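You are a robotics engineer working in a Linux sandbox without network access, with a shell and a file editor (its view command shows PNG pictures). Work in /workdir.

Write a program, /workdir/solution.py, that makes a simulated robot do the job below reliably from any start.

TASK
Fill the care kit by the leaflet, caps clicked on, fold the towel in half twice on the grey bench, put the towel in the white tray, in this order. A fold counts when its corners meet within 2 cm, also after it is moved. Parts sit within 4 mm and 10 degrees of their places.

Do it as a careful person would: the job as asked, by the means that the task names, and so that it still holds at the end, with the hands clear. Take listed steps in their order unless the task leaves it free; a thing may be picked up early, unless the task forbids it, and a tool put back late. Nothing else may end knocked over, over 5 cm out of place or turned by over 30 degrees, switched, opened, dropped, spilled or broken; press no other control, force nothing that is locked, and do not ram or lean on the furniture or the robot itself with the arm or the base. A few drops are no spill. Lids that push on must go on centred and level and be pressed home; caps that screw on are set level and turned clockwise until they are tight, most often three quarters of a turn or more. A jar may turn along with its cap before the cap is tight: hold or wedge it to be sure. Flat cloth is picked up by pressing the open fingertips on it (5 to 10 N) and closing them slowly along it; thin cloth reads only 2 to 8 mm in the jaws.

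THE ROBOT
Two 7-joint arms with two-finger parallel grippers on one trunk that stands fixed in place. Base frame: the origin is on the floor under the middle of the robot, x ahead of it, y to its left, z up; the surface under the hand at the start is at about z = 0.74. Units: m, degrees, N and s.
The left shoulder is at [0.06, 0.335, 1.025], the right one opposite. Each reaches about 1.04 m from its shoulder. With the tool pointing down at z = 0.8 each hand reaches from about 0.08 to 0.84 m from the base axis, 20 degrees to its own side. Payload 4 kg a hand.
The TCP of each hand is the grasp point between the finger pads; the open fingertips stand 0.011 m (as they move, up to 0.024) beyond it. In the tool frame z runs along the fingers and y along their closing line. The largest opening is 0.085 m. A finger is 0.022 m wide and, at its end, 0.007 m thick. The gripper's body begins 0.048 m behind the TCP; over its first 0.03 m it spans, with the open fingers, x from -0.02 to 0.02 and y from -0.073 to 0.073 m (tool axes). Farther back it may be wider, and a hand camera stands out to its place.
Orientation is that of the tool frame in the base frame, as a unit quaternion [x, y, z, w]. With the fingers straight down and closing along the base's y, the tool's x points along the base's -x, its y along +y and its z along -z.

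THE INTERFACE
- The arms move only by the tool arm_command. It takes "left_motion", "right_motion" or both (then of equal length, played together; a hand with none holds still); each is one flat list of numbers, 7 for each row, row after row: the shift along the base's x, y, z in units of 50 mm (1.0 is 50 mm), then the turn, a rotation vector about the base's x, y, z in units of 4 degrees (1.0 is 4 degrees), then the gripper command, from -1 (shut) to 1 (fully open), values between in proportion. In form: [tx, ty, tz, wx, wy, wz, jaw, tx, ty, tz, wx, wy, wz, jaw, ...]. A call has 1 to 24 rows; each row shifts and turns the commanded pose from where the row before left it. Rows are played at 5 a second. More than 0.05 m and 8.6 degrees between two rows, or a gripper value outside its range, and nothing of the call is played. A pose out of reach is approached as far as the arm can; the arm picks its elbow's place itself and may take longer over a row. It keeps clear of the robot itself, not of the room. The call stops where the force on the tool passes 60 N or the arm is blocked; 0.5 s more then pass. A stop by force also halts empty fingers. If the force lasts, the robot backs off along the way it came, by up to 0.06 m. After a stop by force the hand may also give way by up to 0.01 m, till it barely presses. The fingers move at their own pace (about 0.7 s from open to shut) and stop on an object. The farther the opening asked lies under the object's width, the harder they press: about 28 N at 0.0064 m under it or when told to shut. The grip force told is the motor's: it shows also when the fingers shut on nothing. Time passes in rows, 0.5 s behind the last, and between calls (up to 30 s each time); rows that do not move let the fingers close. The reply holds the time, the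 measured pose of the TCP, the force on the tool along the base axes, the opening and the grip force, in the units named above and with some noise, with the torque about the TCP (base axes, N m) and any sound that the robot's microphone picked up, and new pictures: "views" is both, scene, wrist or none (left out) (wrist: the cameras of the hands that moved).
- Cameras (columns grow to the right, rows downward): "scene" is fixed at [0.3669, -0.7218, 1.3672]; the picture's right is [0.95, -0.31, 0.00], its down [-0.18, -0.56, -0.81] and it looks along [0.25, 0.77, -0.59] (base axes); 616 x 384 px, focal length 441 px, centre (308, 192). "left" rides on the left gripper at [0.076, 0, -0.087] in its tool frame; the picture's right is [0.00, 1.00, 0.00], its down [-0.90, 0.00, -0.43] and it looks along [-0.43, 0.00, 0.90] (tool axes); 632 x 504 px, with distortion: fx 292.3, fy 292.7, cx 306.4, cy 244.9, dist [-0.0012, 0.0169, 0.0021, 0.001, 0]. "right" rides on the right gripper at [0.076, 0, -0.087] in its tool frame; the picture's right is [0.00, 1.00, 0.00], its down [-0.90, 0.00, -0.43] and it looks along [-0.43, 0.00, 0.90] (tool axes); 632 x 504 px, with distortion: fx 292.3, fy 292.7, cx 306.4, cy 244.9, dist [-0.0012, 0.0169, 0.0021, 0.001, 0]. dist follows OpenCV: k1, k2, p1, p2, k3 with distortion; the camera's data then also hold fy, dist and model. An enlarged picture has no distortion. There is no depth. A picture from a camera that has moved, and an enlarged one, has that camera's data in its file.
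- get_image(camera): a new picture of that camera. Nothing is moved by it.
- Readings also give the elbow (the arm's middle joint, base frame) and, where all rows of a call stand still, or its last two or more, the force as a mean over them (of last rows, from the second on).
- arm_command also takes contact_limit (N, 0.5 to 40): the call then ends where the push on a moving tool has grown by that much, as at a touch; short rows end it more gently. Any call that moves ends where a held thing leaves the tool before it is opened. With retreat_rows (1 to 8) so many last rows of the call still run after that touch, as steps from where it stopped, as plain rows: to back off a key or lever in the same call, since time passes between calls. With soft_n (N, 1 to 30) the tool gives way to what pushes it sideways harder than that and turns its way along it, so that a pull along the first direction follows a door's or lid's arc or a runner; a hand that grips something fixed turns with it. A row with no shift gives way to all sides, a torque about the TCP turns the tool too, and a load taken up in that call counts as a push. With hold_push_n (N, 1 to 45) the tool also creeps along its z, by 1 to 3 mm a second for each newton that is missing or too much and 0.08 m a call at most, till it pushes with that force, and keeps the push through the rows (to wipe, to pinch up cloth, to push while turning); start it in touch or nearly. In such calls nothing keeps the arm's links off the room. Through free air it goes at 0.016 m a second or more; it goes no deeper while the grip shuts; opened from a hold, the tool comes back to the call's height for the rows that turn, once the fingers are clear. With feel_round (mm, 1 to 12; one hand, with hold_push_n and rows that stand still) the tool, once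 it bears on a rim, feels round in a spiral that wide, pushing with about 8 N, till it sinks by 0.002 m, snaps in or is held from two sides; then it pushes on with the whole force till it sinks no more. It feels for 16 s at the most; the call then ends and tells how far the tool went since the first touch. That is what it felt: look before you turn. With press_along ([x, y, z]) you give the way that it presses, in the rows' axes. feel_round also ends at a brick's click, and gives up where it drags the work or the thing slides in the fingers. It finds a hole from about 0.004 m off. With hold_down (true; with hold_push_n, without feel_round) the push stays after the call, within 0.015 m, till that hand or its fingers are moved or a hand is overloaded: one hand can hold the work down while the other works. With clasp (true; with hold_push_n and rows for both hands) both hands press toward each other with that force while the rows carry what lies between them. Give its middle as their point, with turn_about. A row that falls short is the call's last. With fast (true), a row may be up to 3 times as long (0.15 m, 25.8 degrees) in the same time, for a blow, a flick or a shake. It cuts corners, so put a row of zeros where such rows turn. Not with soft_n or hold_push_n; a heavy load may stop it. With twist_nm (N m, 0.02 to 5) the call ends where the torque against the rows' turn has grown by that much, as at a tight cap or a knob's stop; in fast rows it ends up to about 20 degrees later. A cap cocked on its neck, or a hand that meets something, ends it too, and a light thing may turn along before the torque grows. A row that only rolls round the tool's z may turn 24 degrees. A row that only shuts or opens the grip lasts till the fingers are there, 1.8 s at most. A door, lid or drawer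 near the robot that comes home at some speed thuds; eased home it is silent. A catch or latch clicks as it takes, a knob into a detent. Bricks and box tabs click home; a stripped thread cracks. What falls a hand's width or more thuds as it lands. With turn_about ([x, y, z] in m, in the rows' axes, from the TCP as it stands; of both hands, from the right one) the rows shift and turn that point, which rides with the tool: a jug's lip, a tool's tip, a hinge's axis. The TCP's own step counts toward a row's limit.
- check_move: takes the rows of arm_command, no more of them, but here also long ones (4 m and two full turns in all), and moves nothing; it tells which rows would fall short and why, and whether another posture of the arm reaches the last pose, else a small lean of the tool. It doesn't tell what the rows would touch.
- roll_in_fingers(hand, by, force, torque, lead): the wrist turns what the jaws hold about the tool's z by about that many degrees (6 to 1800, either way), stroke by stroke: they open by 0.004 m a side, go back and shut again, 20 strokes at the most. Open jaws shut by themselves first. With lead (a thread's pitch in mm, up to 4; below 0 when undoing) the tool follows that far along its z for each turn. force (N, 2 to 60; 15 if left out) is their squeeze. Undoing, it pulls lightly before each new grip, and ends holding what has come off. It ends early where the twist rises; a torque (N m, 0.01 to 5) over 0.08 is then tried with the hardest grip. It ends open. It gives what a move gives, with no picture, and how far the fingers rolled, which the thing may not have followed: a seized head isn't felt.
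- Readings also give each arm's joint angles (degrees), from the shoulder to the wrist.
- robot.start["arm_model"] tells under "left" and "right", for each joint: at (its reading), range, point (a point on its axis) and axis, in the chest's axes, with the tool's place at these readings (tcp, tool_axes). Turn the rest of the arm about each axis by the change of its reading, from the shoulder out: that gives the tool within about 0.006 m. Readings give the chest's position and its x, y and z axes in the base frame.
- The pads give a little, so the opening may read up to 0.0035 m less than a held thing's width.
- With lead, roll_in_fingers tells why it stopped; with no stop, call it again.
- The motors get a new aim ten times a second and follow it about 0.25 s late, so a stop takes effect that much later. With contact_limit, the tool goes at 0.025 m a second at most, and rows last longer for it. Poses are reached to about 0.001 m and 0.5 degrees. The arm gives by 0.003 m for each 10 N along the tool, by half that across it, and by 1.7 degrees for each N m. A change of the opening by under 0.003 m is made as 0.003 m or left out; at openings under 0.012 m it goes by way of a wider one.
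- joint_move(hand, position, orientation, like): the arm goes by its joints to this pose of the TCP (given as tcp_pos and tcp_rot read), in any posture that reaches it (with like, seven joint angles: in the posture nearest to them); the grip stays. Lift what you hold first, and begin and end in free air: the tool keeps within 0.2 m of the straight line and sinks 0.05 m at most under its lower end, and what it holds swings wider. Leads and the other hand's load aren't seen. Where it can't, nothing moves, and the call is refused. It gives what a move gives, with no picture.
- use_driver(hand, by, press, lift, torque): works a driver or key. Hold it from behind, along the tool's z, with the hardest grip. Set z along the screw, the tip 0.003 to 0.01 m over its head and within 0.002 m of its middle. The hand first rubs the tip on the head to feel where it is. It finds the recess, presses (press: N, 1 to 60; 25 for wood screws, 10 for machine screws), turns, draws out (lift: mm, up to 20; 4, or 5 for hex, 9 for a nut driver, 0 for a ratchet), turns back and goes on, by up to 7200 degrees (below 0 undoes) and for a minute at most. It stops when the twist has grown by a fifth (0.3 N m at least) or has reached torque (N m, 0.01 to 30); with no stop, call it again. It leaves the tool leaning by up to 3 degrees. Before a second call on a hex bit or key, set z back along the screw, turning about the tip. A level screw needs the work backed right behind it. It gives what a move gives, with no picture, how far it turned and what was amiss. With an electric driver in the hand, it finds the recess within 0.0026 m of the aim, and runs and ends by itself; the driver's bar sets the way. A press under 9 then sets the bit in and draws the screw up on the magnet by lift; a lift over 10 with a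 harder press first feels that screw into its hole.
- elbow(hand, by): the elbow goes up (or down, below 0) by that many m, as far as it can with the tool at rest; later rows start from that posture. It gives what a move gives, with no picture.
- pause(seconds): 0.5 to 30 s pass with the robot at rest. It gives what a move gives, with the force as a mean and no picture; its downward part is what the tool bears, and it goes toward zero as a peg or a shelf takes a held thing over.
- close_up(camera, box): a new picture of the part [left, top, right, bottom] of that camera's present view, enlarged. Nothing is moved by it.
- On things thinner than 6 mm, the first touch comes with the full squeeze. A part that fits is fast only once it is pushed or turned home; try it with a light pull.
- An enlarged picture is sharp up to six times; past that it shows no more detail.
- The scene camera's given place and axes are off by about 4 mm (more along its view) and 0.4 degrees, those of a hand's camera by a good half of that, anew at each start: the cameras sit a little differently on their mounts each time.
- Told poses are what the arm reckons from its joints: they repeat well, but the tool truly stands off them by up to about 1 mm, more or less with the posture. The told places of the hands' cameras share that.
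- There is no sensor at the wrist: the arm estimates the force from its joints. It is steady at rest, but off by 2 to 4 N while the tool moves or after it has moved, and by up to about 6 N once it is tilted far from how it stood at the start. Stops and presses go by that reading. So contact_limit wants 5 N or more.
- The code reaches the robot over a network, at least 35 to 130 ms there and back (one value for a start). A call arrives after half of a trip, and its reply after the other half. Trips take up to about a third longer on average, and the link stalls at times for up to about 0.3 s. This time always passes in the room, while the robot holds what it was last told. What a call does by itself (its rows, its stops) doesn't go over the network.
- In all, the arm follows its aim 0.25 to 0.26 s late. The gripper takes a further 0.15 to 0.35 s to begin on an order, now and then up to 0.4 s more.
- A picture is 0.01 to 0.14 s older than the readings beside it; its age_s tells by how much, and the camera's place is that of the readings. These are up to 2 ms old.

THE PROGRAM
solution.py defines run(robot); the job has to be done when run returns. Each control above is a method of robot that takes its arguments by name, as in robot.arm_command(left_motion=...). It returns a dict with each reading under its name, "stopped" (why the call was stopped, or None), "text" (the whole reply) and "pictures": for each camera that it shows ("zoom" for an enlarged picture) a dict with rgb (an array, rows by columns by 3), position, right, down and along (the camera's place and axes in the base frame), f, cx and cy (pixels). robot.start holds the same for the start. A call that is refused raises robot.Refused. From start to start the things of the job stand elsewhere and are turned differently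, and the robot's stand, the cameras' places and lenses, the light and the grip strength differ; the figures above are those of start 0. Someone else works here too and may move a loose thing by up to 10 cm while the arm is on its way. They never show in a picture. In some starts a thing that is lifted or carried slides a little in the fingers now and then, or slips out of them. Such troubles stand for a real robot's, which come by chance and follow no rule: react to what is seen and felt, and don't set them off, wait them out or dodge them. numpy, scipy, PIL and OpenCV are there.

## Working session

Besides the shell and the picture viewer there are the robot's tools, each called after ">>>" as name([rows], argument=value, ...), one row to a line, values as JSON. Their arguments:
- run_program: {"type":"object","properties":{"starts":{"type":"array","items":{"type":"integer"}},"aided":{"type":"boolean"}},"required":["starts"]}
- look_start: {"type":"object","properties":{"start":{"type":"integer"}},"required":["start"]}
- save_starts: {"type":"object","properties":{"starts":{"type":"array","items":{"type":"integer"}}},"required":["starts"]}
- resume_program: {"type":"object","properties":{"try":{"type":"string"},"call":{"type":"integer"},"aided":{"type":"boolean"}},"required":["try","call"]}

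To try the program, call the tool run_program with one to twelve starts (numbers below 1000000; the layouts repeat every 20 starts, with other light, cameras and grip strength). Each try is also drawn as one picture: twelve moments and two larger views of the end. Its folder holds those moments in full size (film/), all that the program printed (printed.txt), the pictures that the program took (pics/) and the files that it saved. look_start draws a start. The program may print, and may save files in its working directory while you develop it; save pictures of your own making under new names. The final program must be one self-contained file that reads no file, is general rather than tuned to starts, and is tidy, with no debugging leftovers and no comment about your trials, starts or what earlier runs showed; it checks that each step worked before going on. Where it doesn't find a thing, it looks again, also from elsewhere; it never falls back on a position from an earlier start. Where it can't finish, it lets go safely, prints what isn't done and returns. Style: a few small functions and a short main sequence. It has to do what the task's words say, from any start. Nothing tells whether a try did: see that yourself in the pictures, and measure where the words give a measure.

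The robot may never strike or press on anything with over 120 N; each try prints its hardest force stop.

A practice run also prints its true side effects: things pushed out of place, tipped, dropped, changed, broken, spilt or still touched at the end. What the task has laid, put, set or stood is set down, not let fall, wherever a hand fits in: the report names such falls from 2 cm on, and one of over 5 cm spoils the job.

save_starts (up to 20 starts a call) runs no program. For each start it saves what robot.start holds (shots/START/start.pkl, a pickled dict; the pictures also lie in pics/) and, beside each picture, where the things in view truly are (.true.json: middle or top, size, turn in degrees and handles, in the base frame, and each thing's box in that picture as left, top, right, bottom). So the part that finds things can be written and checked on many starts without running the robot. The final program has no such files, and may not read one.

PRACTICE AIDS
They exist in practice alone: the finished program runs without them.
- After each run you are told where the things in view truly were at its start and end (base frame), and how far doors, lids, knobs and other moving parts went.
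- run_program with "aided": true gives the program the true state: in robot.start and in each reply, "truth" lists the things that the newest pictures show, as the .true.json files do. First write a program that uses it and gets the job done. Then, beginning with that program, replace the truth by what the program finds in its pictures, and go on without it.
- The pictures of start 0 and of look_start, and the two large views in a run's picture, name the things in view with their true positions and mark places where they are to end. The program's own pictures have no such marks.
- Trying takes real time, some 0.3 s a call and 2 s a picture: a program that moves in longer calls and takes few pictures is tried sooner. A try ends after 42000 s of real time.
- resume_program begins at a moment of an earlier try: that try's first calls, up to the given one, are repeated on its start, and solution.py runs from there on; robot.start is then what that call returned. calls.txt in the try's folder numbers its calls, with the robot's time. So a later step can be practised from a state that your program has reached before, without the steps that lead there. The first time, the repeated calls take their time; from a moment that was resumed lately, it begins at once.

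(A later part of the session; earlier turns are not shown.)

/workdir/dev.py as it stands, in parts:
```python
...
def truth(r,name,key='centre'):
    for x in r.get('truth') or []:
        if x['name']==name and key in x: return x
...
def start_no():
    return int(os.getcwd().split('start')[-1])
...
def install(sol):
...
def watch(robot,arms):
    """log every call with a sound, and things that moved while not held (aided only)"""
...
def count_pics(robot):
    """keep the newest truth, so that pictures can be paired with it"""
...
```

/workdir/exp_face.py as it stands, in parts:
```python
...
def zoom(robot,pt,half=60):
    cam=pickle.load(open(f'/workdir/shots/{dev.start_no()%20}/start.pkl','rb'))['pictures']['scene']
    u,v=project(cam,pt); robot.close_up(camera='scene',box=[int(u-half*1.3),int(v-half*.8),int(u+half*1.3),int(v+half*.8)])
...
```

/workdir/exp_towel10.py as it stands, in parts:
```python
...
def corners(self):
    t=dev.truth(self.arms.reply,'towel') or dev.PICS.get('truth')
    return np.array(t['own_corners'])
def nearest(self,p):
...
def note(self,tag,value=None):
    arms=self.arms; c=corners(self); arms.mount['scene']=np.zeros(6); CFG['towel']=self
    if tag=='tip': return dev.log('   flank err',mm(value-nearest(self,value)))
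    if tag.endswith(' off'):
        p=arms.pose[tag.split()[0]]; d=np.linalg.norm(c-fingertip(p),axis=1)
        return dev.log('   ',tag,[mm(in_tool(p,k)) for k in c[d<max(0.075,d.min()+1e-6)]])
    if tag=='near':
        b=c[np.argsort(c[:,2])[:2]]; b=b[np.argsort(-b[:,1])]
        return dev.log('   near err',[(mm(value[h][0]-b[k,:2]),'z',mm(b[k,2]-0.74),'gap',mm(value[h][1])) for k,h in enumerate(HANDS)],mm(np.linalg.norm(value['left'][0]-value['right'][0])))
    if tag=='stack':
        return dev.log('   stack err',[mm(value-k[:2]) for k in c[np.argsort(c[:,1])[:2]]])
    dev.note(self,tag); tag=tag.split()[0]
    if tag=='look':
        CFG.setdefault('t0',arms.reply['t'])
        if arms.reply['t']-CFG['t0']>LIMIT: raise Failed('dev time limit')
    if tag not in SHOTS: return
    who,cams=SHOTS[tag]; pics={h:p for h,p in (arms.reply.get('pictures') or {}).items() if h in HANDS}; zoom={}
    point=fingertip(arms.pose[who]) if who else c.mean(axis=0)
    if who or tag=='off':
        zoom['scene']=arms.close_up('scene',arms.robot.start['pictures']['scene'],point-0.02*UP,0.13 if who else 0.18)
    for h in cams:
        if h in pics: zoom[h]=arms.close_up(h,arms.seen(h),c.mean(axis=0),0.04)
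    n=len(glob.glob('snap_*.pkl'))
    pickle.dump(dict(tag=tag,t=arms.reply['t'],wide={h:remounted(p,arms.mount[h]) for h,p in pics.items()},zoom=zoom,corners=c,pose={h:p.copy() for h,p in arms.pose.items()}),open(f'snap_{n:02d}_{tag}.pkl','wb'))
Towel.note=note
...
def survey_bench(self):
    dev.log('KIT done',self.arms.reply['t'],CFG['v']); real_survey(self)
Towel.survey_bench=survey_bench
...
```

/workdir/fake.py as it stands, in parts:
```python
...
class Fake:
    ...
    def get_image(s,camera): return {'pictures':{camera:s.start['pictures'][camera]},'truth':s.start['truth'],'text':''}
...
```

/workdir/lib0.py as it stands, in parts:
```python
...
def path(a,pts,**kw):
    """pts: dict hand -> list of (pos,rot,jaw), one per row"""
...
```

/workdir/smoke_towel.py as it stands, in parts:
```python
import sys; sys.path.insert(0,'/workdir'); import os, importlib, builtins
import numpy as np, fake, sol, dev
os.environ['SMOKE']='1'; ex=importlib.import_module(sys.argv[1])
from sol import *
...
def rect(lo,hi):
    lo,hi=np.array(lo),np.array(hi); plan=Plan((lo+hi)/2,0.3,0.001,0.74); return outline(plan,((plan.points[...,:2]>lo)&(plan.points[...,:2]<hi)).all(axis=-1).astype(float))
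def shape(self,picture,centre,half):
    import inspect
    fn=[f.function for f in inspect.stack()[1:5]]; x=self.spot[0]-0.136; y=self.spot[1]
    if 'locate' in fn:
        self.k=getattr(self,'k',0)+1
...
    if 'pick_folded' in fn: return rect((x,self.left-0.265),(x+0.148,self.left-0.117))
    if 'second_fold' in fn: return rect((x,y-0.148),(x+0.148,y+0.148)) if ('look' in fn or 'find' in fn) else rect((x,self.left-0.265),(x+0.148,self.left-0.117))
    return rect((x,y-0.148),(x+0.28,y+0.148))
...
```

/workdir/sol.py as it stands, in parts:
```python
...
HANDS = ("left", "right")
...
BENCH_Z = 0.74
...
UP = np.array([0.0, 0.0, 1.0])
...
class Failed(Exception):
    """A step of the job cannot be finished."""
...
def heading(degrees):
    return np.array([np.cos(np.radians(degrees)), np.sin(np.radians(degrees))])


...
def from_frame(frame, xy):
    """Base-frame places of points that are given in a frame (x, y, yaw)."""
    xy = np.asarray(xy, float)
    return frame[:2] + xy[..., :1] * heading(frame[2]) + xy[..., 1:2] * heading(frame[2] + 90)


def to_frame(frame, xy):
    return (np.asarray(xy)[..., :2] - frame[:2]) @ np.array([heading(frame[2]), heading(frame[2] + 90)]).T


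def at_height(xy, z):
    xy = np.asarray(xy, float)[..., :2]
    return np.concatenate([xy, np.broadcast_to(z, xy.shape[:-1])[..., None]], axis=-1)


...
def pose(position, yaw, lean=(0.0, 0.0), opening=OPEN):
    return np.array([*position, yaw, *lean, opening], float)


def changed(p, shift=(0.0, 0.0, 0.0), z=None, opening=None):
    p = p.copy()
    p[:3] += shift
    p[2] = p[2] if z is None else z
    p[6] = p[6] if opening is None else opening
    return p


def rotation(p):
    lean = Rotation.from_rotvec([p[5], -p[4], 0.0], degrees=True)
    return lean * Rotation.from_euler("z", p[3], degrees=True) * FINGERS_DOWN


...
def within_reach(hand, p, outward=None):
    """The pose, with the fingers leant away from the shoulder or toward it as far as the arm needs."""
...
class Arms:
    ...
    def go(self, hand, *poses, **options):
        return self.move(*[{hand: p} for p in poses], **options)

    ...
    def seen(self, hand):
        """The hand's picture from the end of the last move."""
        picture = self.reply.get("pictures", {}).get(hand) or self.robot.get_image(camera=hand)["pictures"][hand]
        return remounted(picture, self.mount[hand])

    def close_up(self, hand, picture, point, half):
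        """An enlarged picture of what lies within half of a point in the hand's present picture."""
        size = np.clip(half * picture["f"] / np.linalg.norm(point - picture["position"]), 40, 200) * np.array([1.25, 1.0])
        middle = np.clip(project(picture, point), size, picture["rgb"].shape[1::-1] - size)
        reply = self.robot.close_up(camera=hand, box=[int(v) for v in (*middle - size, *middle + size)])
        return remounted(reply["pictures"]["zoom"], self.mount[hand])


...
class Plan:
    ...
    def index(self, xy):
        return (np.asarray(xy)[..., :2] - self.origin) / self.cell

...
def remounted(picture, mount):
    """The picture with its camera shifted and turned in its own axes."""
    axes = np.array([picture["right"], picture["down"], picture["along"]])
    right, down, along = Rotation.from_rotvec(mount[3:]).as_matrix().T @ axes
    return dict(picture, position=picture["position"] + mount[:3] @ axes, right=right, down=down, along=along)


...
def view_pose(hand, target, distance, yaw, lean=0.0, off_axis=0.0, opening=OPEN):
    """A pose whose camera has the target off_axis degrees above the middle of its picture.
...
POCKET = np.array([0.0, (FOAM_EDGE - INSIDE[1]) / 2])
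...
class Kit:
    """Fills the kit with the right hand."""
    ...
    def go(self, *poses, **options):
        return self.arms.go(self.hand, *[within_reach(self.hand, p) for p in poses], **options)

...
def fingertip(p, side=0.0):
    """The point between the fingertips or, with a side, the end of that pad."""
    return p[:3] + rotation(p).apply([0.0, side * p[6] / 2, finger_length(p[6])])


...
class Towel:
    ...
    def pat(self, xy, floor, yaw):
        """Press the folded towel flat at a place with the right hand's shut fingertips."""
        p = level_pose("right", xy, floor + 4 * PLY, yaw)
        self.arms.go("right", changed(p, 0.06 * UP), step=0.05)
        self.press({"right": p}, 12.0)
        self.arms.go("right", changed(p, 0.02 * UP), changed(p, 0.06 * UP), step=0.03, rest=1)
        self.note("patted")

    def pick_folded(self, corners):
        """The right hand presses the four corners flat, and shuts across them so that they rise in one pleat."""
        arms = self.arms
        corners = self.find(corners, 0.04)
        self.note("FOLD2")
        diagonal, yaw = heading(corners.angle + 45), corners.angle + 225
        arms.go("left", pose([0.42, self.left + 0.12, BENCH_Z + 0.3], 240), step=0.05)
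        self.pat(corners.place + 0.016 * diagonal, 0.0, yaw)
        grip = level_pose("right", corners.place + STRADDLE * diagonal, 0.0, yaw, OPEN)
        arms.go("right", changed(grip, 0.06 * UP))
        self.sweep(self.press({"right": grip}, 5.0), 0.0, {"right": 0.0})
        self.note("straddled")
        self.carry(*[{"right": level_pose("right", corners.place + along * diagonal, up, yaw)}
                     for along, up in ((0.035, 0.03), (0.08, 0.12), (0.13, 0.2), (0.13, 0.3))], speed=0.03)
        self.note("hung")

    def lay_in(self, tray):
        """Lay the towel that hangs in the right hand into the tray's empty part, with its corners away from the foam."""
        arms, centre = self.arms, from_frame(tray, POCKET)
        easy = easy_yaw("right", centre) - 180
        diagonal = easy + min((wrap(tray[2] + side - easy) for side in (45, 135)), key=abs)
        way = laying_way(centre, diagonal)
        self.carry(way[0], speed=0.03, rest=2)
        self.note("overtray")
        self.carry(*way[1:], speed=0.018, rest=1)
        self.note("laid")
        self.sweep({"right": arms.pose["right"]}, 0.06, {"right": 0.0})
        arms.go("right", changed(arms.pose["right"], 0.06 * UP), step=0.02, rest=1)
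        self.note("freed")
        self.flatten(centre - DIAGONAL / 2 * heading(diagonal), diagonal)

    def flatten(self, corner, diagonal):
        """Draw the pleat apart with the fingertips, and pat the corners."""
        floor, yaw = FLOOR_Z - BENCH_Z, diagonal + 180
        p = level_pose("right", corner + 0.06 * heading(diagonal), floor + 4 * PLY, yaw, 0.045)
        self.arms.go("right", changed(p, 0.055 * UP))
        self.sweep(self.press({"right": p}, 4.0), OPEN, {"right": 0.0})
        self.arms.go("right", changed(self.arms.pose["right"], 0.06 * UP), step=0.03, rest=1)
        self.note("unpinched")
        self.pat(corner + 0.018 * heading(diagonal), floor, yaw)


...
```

```bash
cd /workdir && grep -n "def " src/d_fold.py | cut -c1-120 && cat > exp_towel11.py <<'E'
import sys; sys.path.insert(0,'/workdir')
import os, sol, dev, json, pickle, glob
from sol import *
dev.install(sol)
CFG={}
def corners(self):
    t=dev.truth(self.arms.reply,'towel') or dev.PICS.get('truth')
    return np.array(t['own_corners'])
def nearest(self,p):
    c=corners(self); return c[np.linalg.norm(c-p,axis=1).argmin()]
def in_tool(p,c): return rotation(p).inv().apply(c-fingertip(p))
mm=lambda v:(np.asarray(v)*1000).round().astype(int).tolist()
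# tag: (hand whose fingertips the scene camera enlarges or 'c' for the corners, hand cameras to take)
SHOTS={'lifted':('left',[]),'flank':(None,[]),'gripped':('left',[]),'FOLD1':(None,[]),'FOLD2':(None,[]),'over':(None,['left']),'look':(None,[]),'END':('c',[]),
       'overtray':('right',[]),'laid':('right',[]),'off':('c',[]),'find':(None,[]),'arc':(None,[]),'arc2':('left',[]),'straddled':('right',[]),'hung':('right',[]),
       'freed':('c',['right']),'unpinched':('c',['right']),'patted':('c',['right'])}
def note(self,tag,value=None):
    arms=self.arms; c=corners(self); arms.mount['scene']=np.zeros(6); CFG['towel']=self
    if tag=='tip': return dev.log('   flank err',mm(value-nearest(self,value)))
    if tag.endswith(' off'):
        p=arms.pose[tag.split()[0]]; d=np.linalg.norm(c-fingertip(p),axis=1)
        return dev.log('   ',tag,[mm(in_tool(p,k)) for k in c[d<max(0.1,d.min()+1e-6)]])
    if tag=='near':
        b=c[np.argsort(c[:,2])[:2]]; b=b[np.argsort(-b[:,1])]
        return dev.log('   near err',[(mm(value[h][0]-b[k,:2]),'z',mm(b[k,2]-0.74),'gap',mm(value[h][1])) for k,h in enumerate(HANDS)],mm(np.linalg.norm(value['left'][0]-value['right'][0])))
    if tag=='stack':
        return dev.log('   stack err',[mm(value-k[:2]) for k in c[np.argsort(c[:,1])[:2]]])
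    dev.note(self,tag); tag=tag.split()[0]
    if tag=='look':
        CFG.setdefault('t0',arms.reply['t'])
        if arms.reply['t']-CFG['t0']>LIMIT: raise Failed('dev time limit')
    if tag not in SHOTS: return
    who,cams=SHOTS[tag]; pics={h:p for h,p in (arms.reply.get('pictures') or {}).items() if h in HANDS}; zoom={}
    if who:
        point=c.mean(axis=0) if who=='c' else fingertip(arms.pose[who])-0.04*UP
        zoom['scene']=arms.close_up('scene',arms.robot.start['pictures']['scene'],point,0.16)
    for h in cams:
        if h not in pics: pics[h]=arms.robot.get_image(camera=h)['pictures'][h]
    n=len(glob.glob('snap_*.pkl'))
    pickle.dump(dict(tag=tag,t=arms.reply['t'],wide={h:remounted(p,arms.mount[h]) for h,p in pics.items()},zoom=zoom,corners=c,pose={h:p.copy() for h,p in arms.pose.items()}),open(f'snap_{n:02d}_{tag}.pkl','wb'))
Towel.note=note
real_survey=Towel.survey_bench
def survey_bench(self):
    dev.log('KIT done',self.arms.reply['t'],CFG['v']); real_survey(self)
Towel.survey_bench=survey_bench
real_second=Towel.second_fold
Towel.second_fold=lambda self:real_second(self,*CFG['v'][:2])
real_flatten=Towel.flatten
def flatten(self,corner,diagonal):
    if CFG['v'][2]: return real_flatten(self,corner,diagonal)
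    for s in (0.055,0.018): self.pat(corner+s*heading(diagonal),0.004,diagonal+180)
Towel.flatten=flatten
real_lay_in=Towel.lay_in
def lay_in(self,tray):
    real_lay_in(self,tray); arms=self.arms; c=from_frame(tray,POCKET)
    arms.go('right',within_reach('right',changed(arms.pose['right'],z=BENCH_Z+0.17)))
    arms.go('right',within_reach('right',view_pose('right',at_height(c,BENCH_Z),0.3,arms.pose['right'][3],0,20)),rest=1,views='wrist')
    self.note('END'); dev.log('in tray',mm(to_frame(tray,corners(self))-POCKET))
Towel.lay_in=lay_in
if not os.environ.get('SMOKE'): Kit.fill=Kit.survey_tray
def run(robot):
    s=dev.start_no(); dev.watch(robot,None); dev.count_pics(robot); CFG.clear(); k=STARTS.index(s) if s in STARTS else s
    CFG.update(v=((0.055,0.07)[k%2],k//2%2==1,k//4!=1))
    sol.run(robot)
LIMIT=150
STARTS=[120,121,122,123,124,125,126,127,128,130,133,138]
E
python3 - <<'E'
s=open('smoke_towel.py').read()
s=s.replace("ex=importlib","os.environ['SMOKE']='1'; ex=importlib")
a=s.index("    if 'locate' in fn"); b=s.index("    if 'pick_folded' in fn")
s=s[:a]+'''    if 'locate' in fn:
        self.k=getattr(self,'k',0)+1
        return rect(self.spot-[0.1,0.12],self.spot+[0.1,0.12]) if self.k==1 else rect((x,y-0.148),(x+0.28,y+0.148))
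    if 'take_over_edge' in fn:
        x0=max(0.31,self.front+0.05,x)
        return rect((x0,self.left-0.27),(x0+0.15,self.left+0.027))
'''+s[b:]
open('smoke_towel.py','w').write(s)
E
python3 smoke_towel.py exp_towel11 0 1 2 3 5 6 7 8 10 13 18; tail -30 /tmp/fake_start0/log.txt | cut -c1-150 | grep -v "^      "
```

```text
7:    def __init__(self, centre, angle, span, end_centre):
18:    def point(self, hand, centre, angle):
21:    def poses(self, centre, angle, up, opening=0.0, tilt=(0.0, 0.0)):
28:    def hanging(self, x, y, up):
37:    def poses(self, centre, angle, up, turned):
43:    def hanging(self, x, y, up):
47:def laying_way(centre, diagonal):
55:    def __init__(self, arms):
61:    def view(self, target, distance, yaw, lean=9.0, off_axis=16.5, outward=None, **others):
67:    def survey_bench(self):
86:    def park(self, y):
95:    def shape(self, picture, centre, half):
101:    def shape_below(self, place, distance):
109:    def look(self, centre, room=0.0):
116:    def locate(self):
125:    def find(self, corner, reach):
134:    def sweep(self, poses, opening, sides):
144:    def press(self, poses, force):
153:    def glide(self, *goals, speed=0.02, rest=0, **options):
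166:    def gripping(self, hand):
169:    def carry(self, *goals, **options):
175:    def let_go(self, hands, opening):
182:    def withdraw(self, uppers, way=0.035, rise=0.003):
191:    def put_down(self):
204:    def push(self, stops, force):
214:    def take_left(self, x, layers):
219:        def under(out, up, tilt=FLAT):
234:    def take_over_edge(self, corner, layers, ahead, follow=None):
254:    def take_right(self, corner):
262:        def round_tip(back, *shifts):
291:    def raised(self, hold, centre, angle):
297:    def approach(self, hold, centre, angle):
302:    def choose_grip(self, options, skip):
317:    def comb(self, hold):
331:    def lay_out(self, grip, hold):
353:    def spread(self):
376:    def take_edge(self, left, right):
391:    def first_fold(self, hold):
399:        def arc(turn):
419:    def second_fold(self, ahead=0.06, early=False):
431:        def arc(turn):
452:    def pat(self, xy, floor, yaw):
460:    def pick_folded(self, corners):
476:    def lay_in(self, tray):
491:    def flatten(self, corner, diagonal):
0 99 200 {} GAPS {'rightgrip': 0.037} LOW {'look area 0.0471l': -0.004, 'look area 0.0471r': -0.004, 'pressedl': -0.008, 'pressedr': -0.007, 'shutl': -0.002, 'shutr': -0.002, 'findl': -0.006, 'FOLD2r': 0.0, 'pattedr': -0.007} ['END']
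1 101 202 {} GAPS {'rightgrip': 0.037} LOW {'look area 0.0473l': -0.004, 'look area 0.0473r': -0.004, 'pressedl': -0.008, 'pressedr': -0.007, 'shutl': -0.002, 'shutr': -0.002, 'findl': -0.006, 'FOLD2r': 0.0, 'pattedr': -0.007} ['END']
2 100 201 {} GAPS {'rightgrip': 0.037} LOW {'look area 0.0473l': -0.004, 'look area 0.0473r': -0.004, 'pressedl': -0.007, 'pressedr': -0.007, 'shutl': -0.001, 'shutr': -0.001, 'findl': -0.006, 'FOLD2r': 0.0, 'pattedr': -0.007} ['END']
3 100 201 {} GAPS {'rightgrip': 0.037} LOW {'look area 0.0473l': -0.004, 'look area 0.0473r': -0.004, 'pressedl': -0.007, 'pressedr': -0.007, 'shutl': -0.001, 'shutr': -0.001, 'findl': -0.006, 'FOLD2r': 0.0, 'pattedr': -0.007} ['END']
5 100 201 {} GAPS {'rightgrip': 0.037} LOW {'look area 0.0473l': -0.004, 'look area 0.0473r': -0.004, 'pressedl': -0.008, 'pressedr': -0.007, 'shutl': -0.002, 'shutr': -0.002, 'findl': -0.006, 'FOLD2r': 0.0, 'pattedr': -0.007} ['END']
6 99 199 {} GAPS {'rightgrip': 0.037} LOW {'look area 0.0471l': -0.004, 'look area 0.0471r': -0.004, 'pressedl': -0.008, 'pressedr': -0.007, 'shutl': -0.002, 'shutr': -0.002, 'findl': -0.006, 'FOLD2r': 0.0, 'pattedr': -0.007} ['END']
7 99 199 {} GAPS {'rightgrip': 0.037} LOW {'look area 0.0471l': -0.004, 'look area 0.0471r': -0.004, 'pressedl': -0.007, 'pressedr': -0.007, 'shutl': -0.001, 'shutr': -0.001, 'findl': -0.006, 'FOLD2r': 0.0, 'pattedr': -0.007} ['END']
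8 100 202 {} GAPS {'rightgrip': 0.037} LOW {'look area 0.0473l': -0.004, 'look area 0.0473r': -0.004, 'pressedl': -0.008, 'pressedr': -0.007, 'shutl': -0.002, 'shutr': -0.002, 'findl': -0.006, 'FOLD2r': 0.0, 'pattedr': -0.007} ['END']
10 100 203 {} GAPS {'rightgrip': 0.037} LOW {'look area 0.0471l': -0.004, 'look area 0.0471r': -0.004, 'pressedl': -0.007, 'pressedr': -0.007, 'shutl': -0.001, 'shutr': -0.001, 'findl': -0.006, 'FOLD2r': 0.0, 'pattedr': -0.007} ['END']
13 101 202 {} GAPS {'rightgrip': 0.037} LOW {'look area 0.0473l': -0.004, 'look area 0.0473r': -0.004, 'pressedl': -0.007, 'pressedr': -0.007, 'shutl': -0.001, 'shutr': -0.001, 'findl': -0.006, 'FOLD2r': 0.0, 'pattedr': -0.007} ['END']
18 100 203 {} GAPS {'rightgrip': 0.037} LOW {'look area 0.0471l': -0.004, 'look area 0.0471r': -0.004, 'pressedl': -0.008, 'pressedr': -0.007, 'shutl': -0.002, 'shutr': -0.002, 'findl': -0.006, 'FOLD2r': 0.0, 'pattedr': -0.007} ['END']
   corner [([401.0, 142.0], 90, 1.0)]
   stack err [[-149, 51], [-292, 49]]
over       t140.3 real1 stop=None |l [0.457, 0.153, 0.772] F[0.0, 0.0, 0.0] w1.6 |r [0.48, -0.55, 1.02] F[0.0, 0.0, 0.0] w85.0
off        t144.0 real1 stop=None |l [0.457, 0.125, 0.861] F[0.0, 0.0, 0.0] w18.0 |r [0.48, -0.55, 1.02] F[0.0, 0.0, 0.0] w85.0
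find       t151.9 real1 stop=None |l [0.422, 0.112, 0.892] F[0.0, 0.0, 0.0] w85.0 |r [0.48, -0.55, 1.02] F[0.0, 0.0, 0.0] w85.0
   corner [([401.0, 142.0], 90, 1.0)]
FOLD2      t151.9 real1 stop=None |l [0.422, 0.112, 0.892] F[0.0, 0.0, 0.0] w85.0 |r [0.48, -0.55, 1.02] F[0.0, 0.0, 0.0] w85.0
patted     t161.6 real1 stop=None |l [0.42, 0.526, 1.04] F[0.0, 0.0, 0.0] w85.0 |r [0.412, 0.153, 0.829] F[0.0, 0.0, 0.0] w1.6
straddled  t168.4 real1 stop=None |l [0.42, 0.526, 1.04] F[0.0, 0.0, 0.0] w85.0 |r [0.42, 0.161, 0.76] F[0.0, 0.0, 0.0] w1.6
hung       t171.7 real1 stop=None |l [0.42, 0.526, 1.04] F[0.0, 0.0, 0.0] w85.0 |r [0.489, 0.228, 1.066] F[0.0, 0.0, 0.0] w1.6
overtray   t176.6 real1 stop=None |l [0.42, 0.526, 1.04] F[0.0, 0.0, 0.0] w85.0 |r [0.627, -0.24, 1.068] F[0.0, 0.0, 0.0] w1.6
laid       t182.6 real1 stop=None |l [0.42, 0.526, 1.04] F[0.0, 0.0, 0.0] w85.0 |r [0.547, -0.101, 0.771] F[0.0, 0.0, 0.0] w1.6
freed      t186.6 real1 stop=None |l [0.42, 0.526, 1.04] F[0.0, 0.0, 0.0] w85.0 |r [0.547, -0.101, 0.826] F[0.0, 0.0, 0.0] w60.0
unpinched  t193.1 real1 stop=None |l [0.42, 0.526, 1.04] F[0.0, 0.0, 0.0] w85.0 |r [0.563, -0.129, 0.816] F[0.0, 0.0, 0.0] w85.0
patted     t197.7 real1 stop=None |l [0.42, 0.526, 1.04] F[0.0, 0.0, 0.0] w85.0 |r [0.542, -0.092, 0.833] F[0.0, 0.0, 0.0] w1.6
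END        t199.7 real1 stop=None |l [0.42, 0.526, 1.04] F[0.0, 0.0, 0.0] w85.0 |r [0.562, -0.127, 0.952] F[0.0, 0.0, 0.0] w85.0
in tray [[-38, -282], [2, -383], [145, -323], [100, -243]]
```

```bash
cd /workdir && cp exp_towel11.py solution.py
```

```text
(no output)
```

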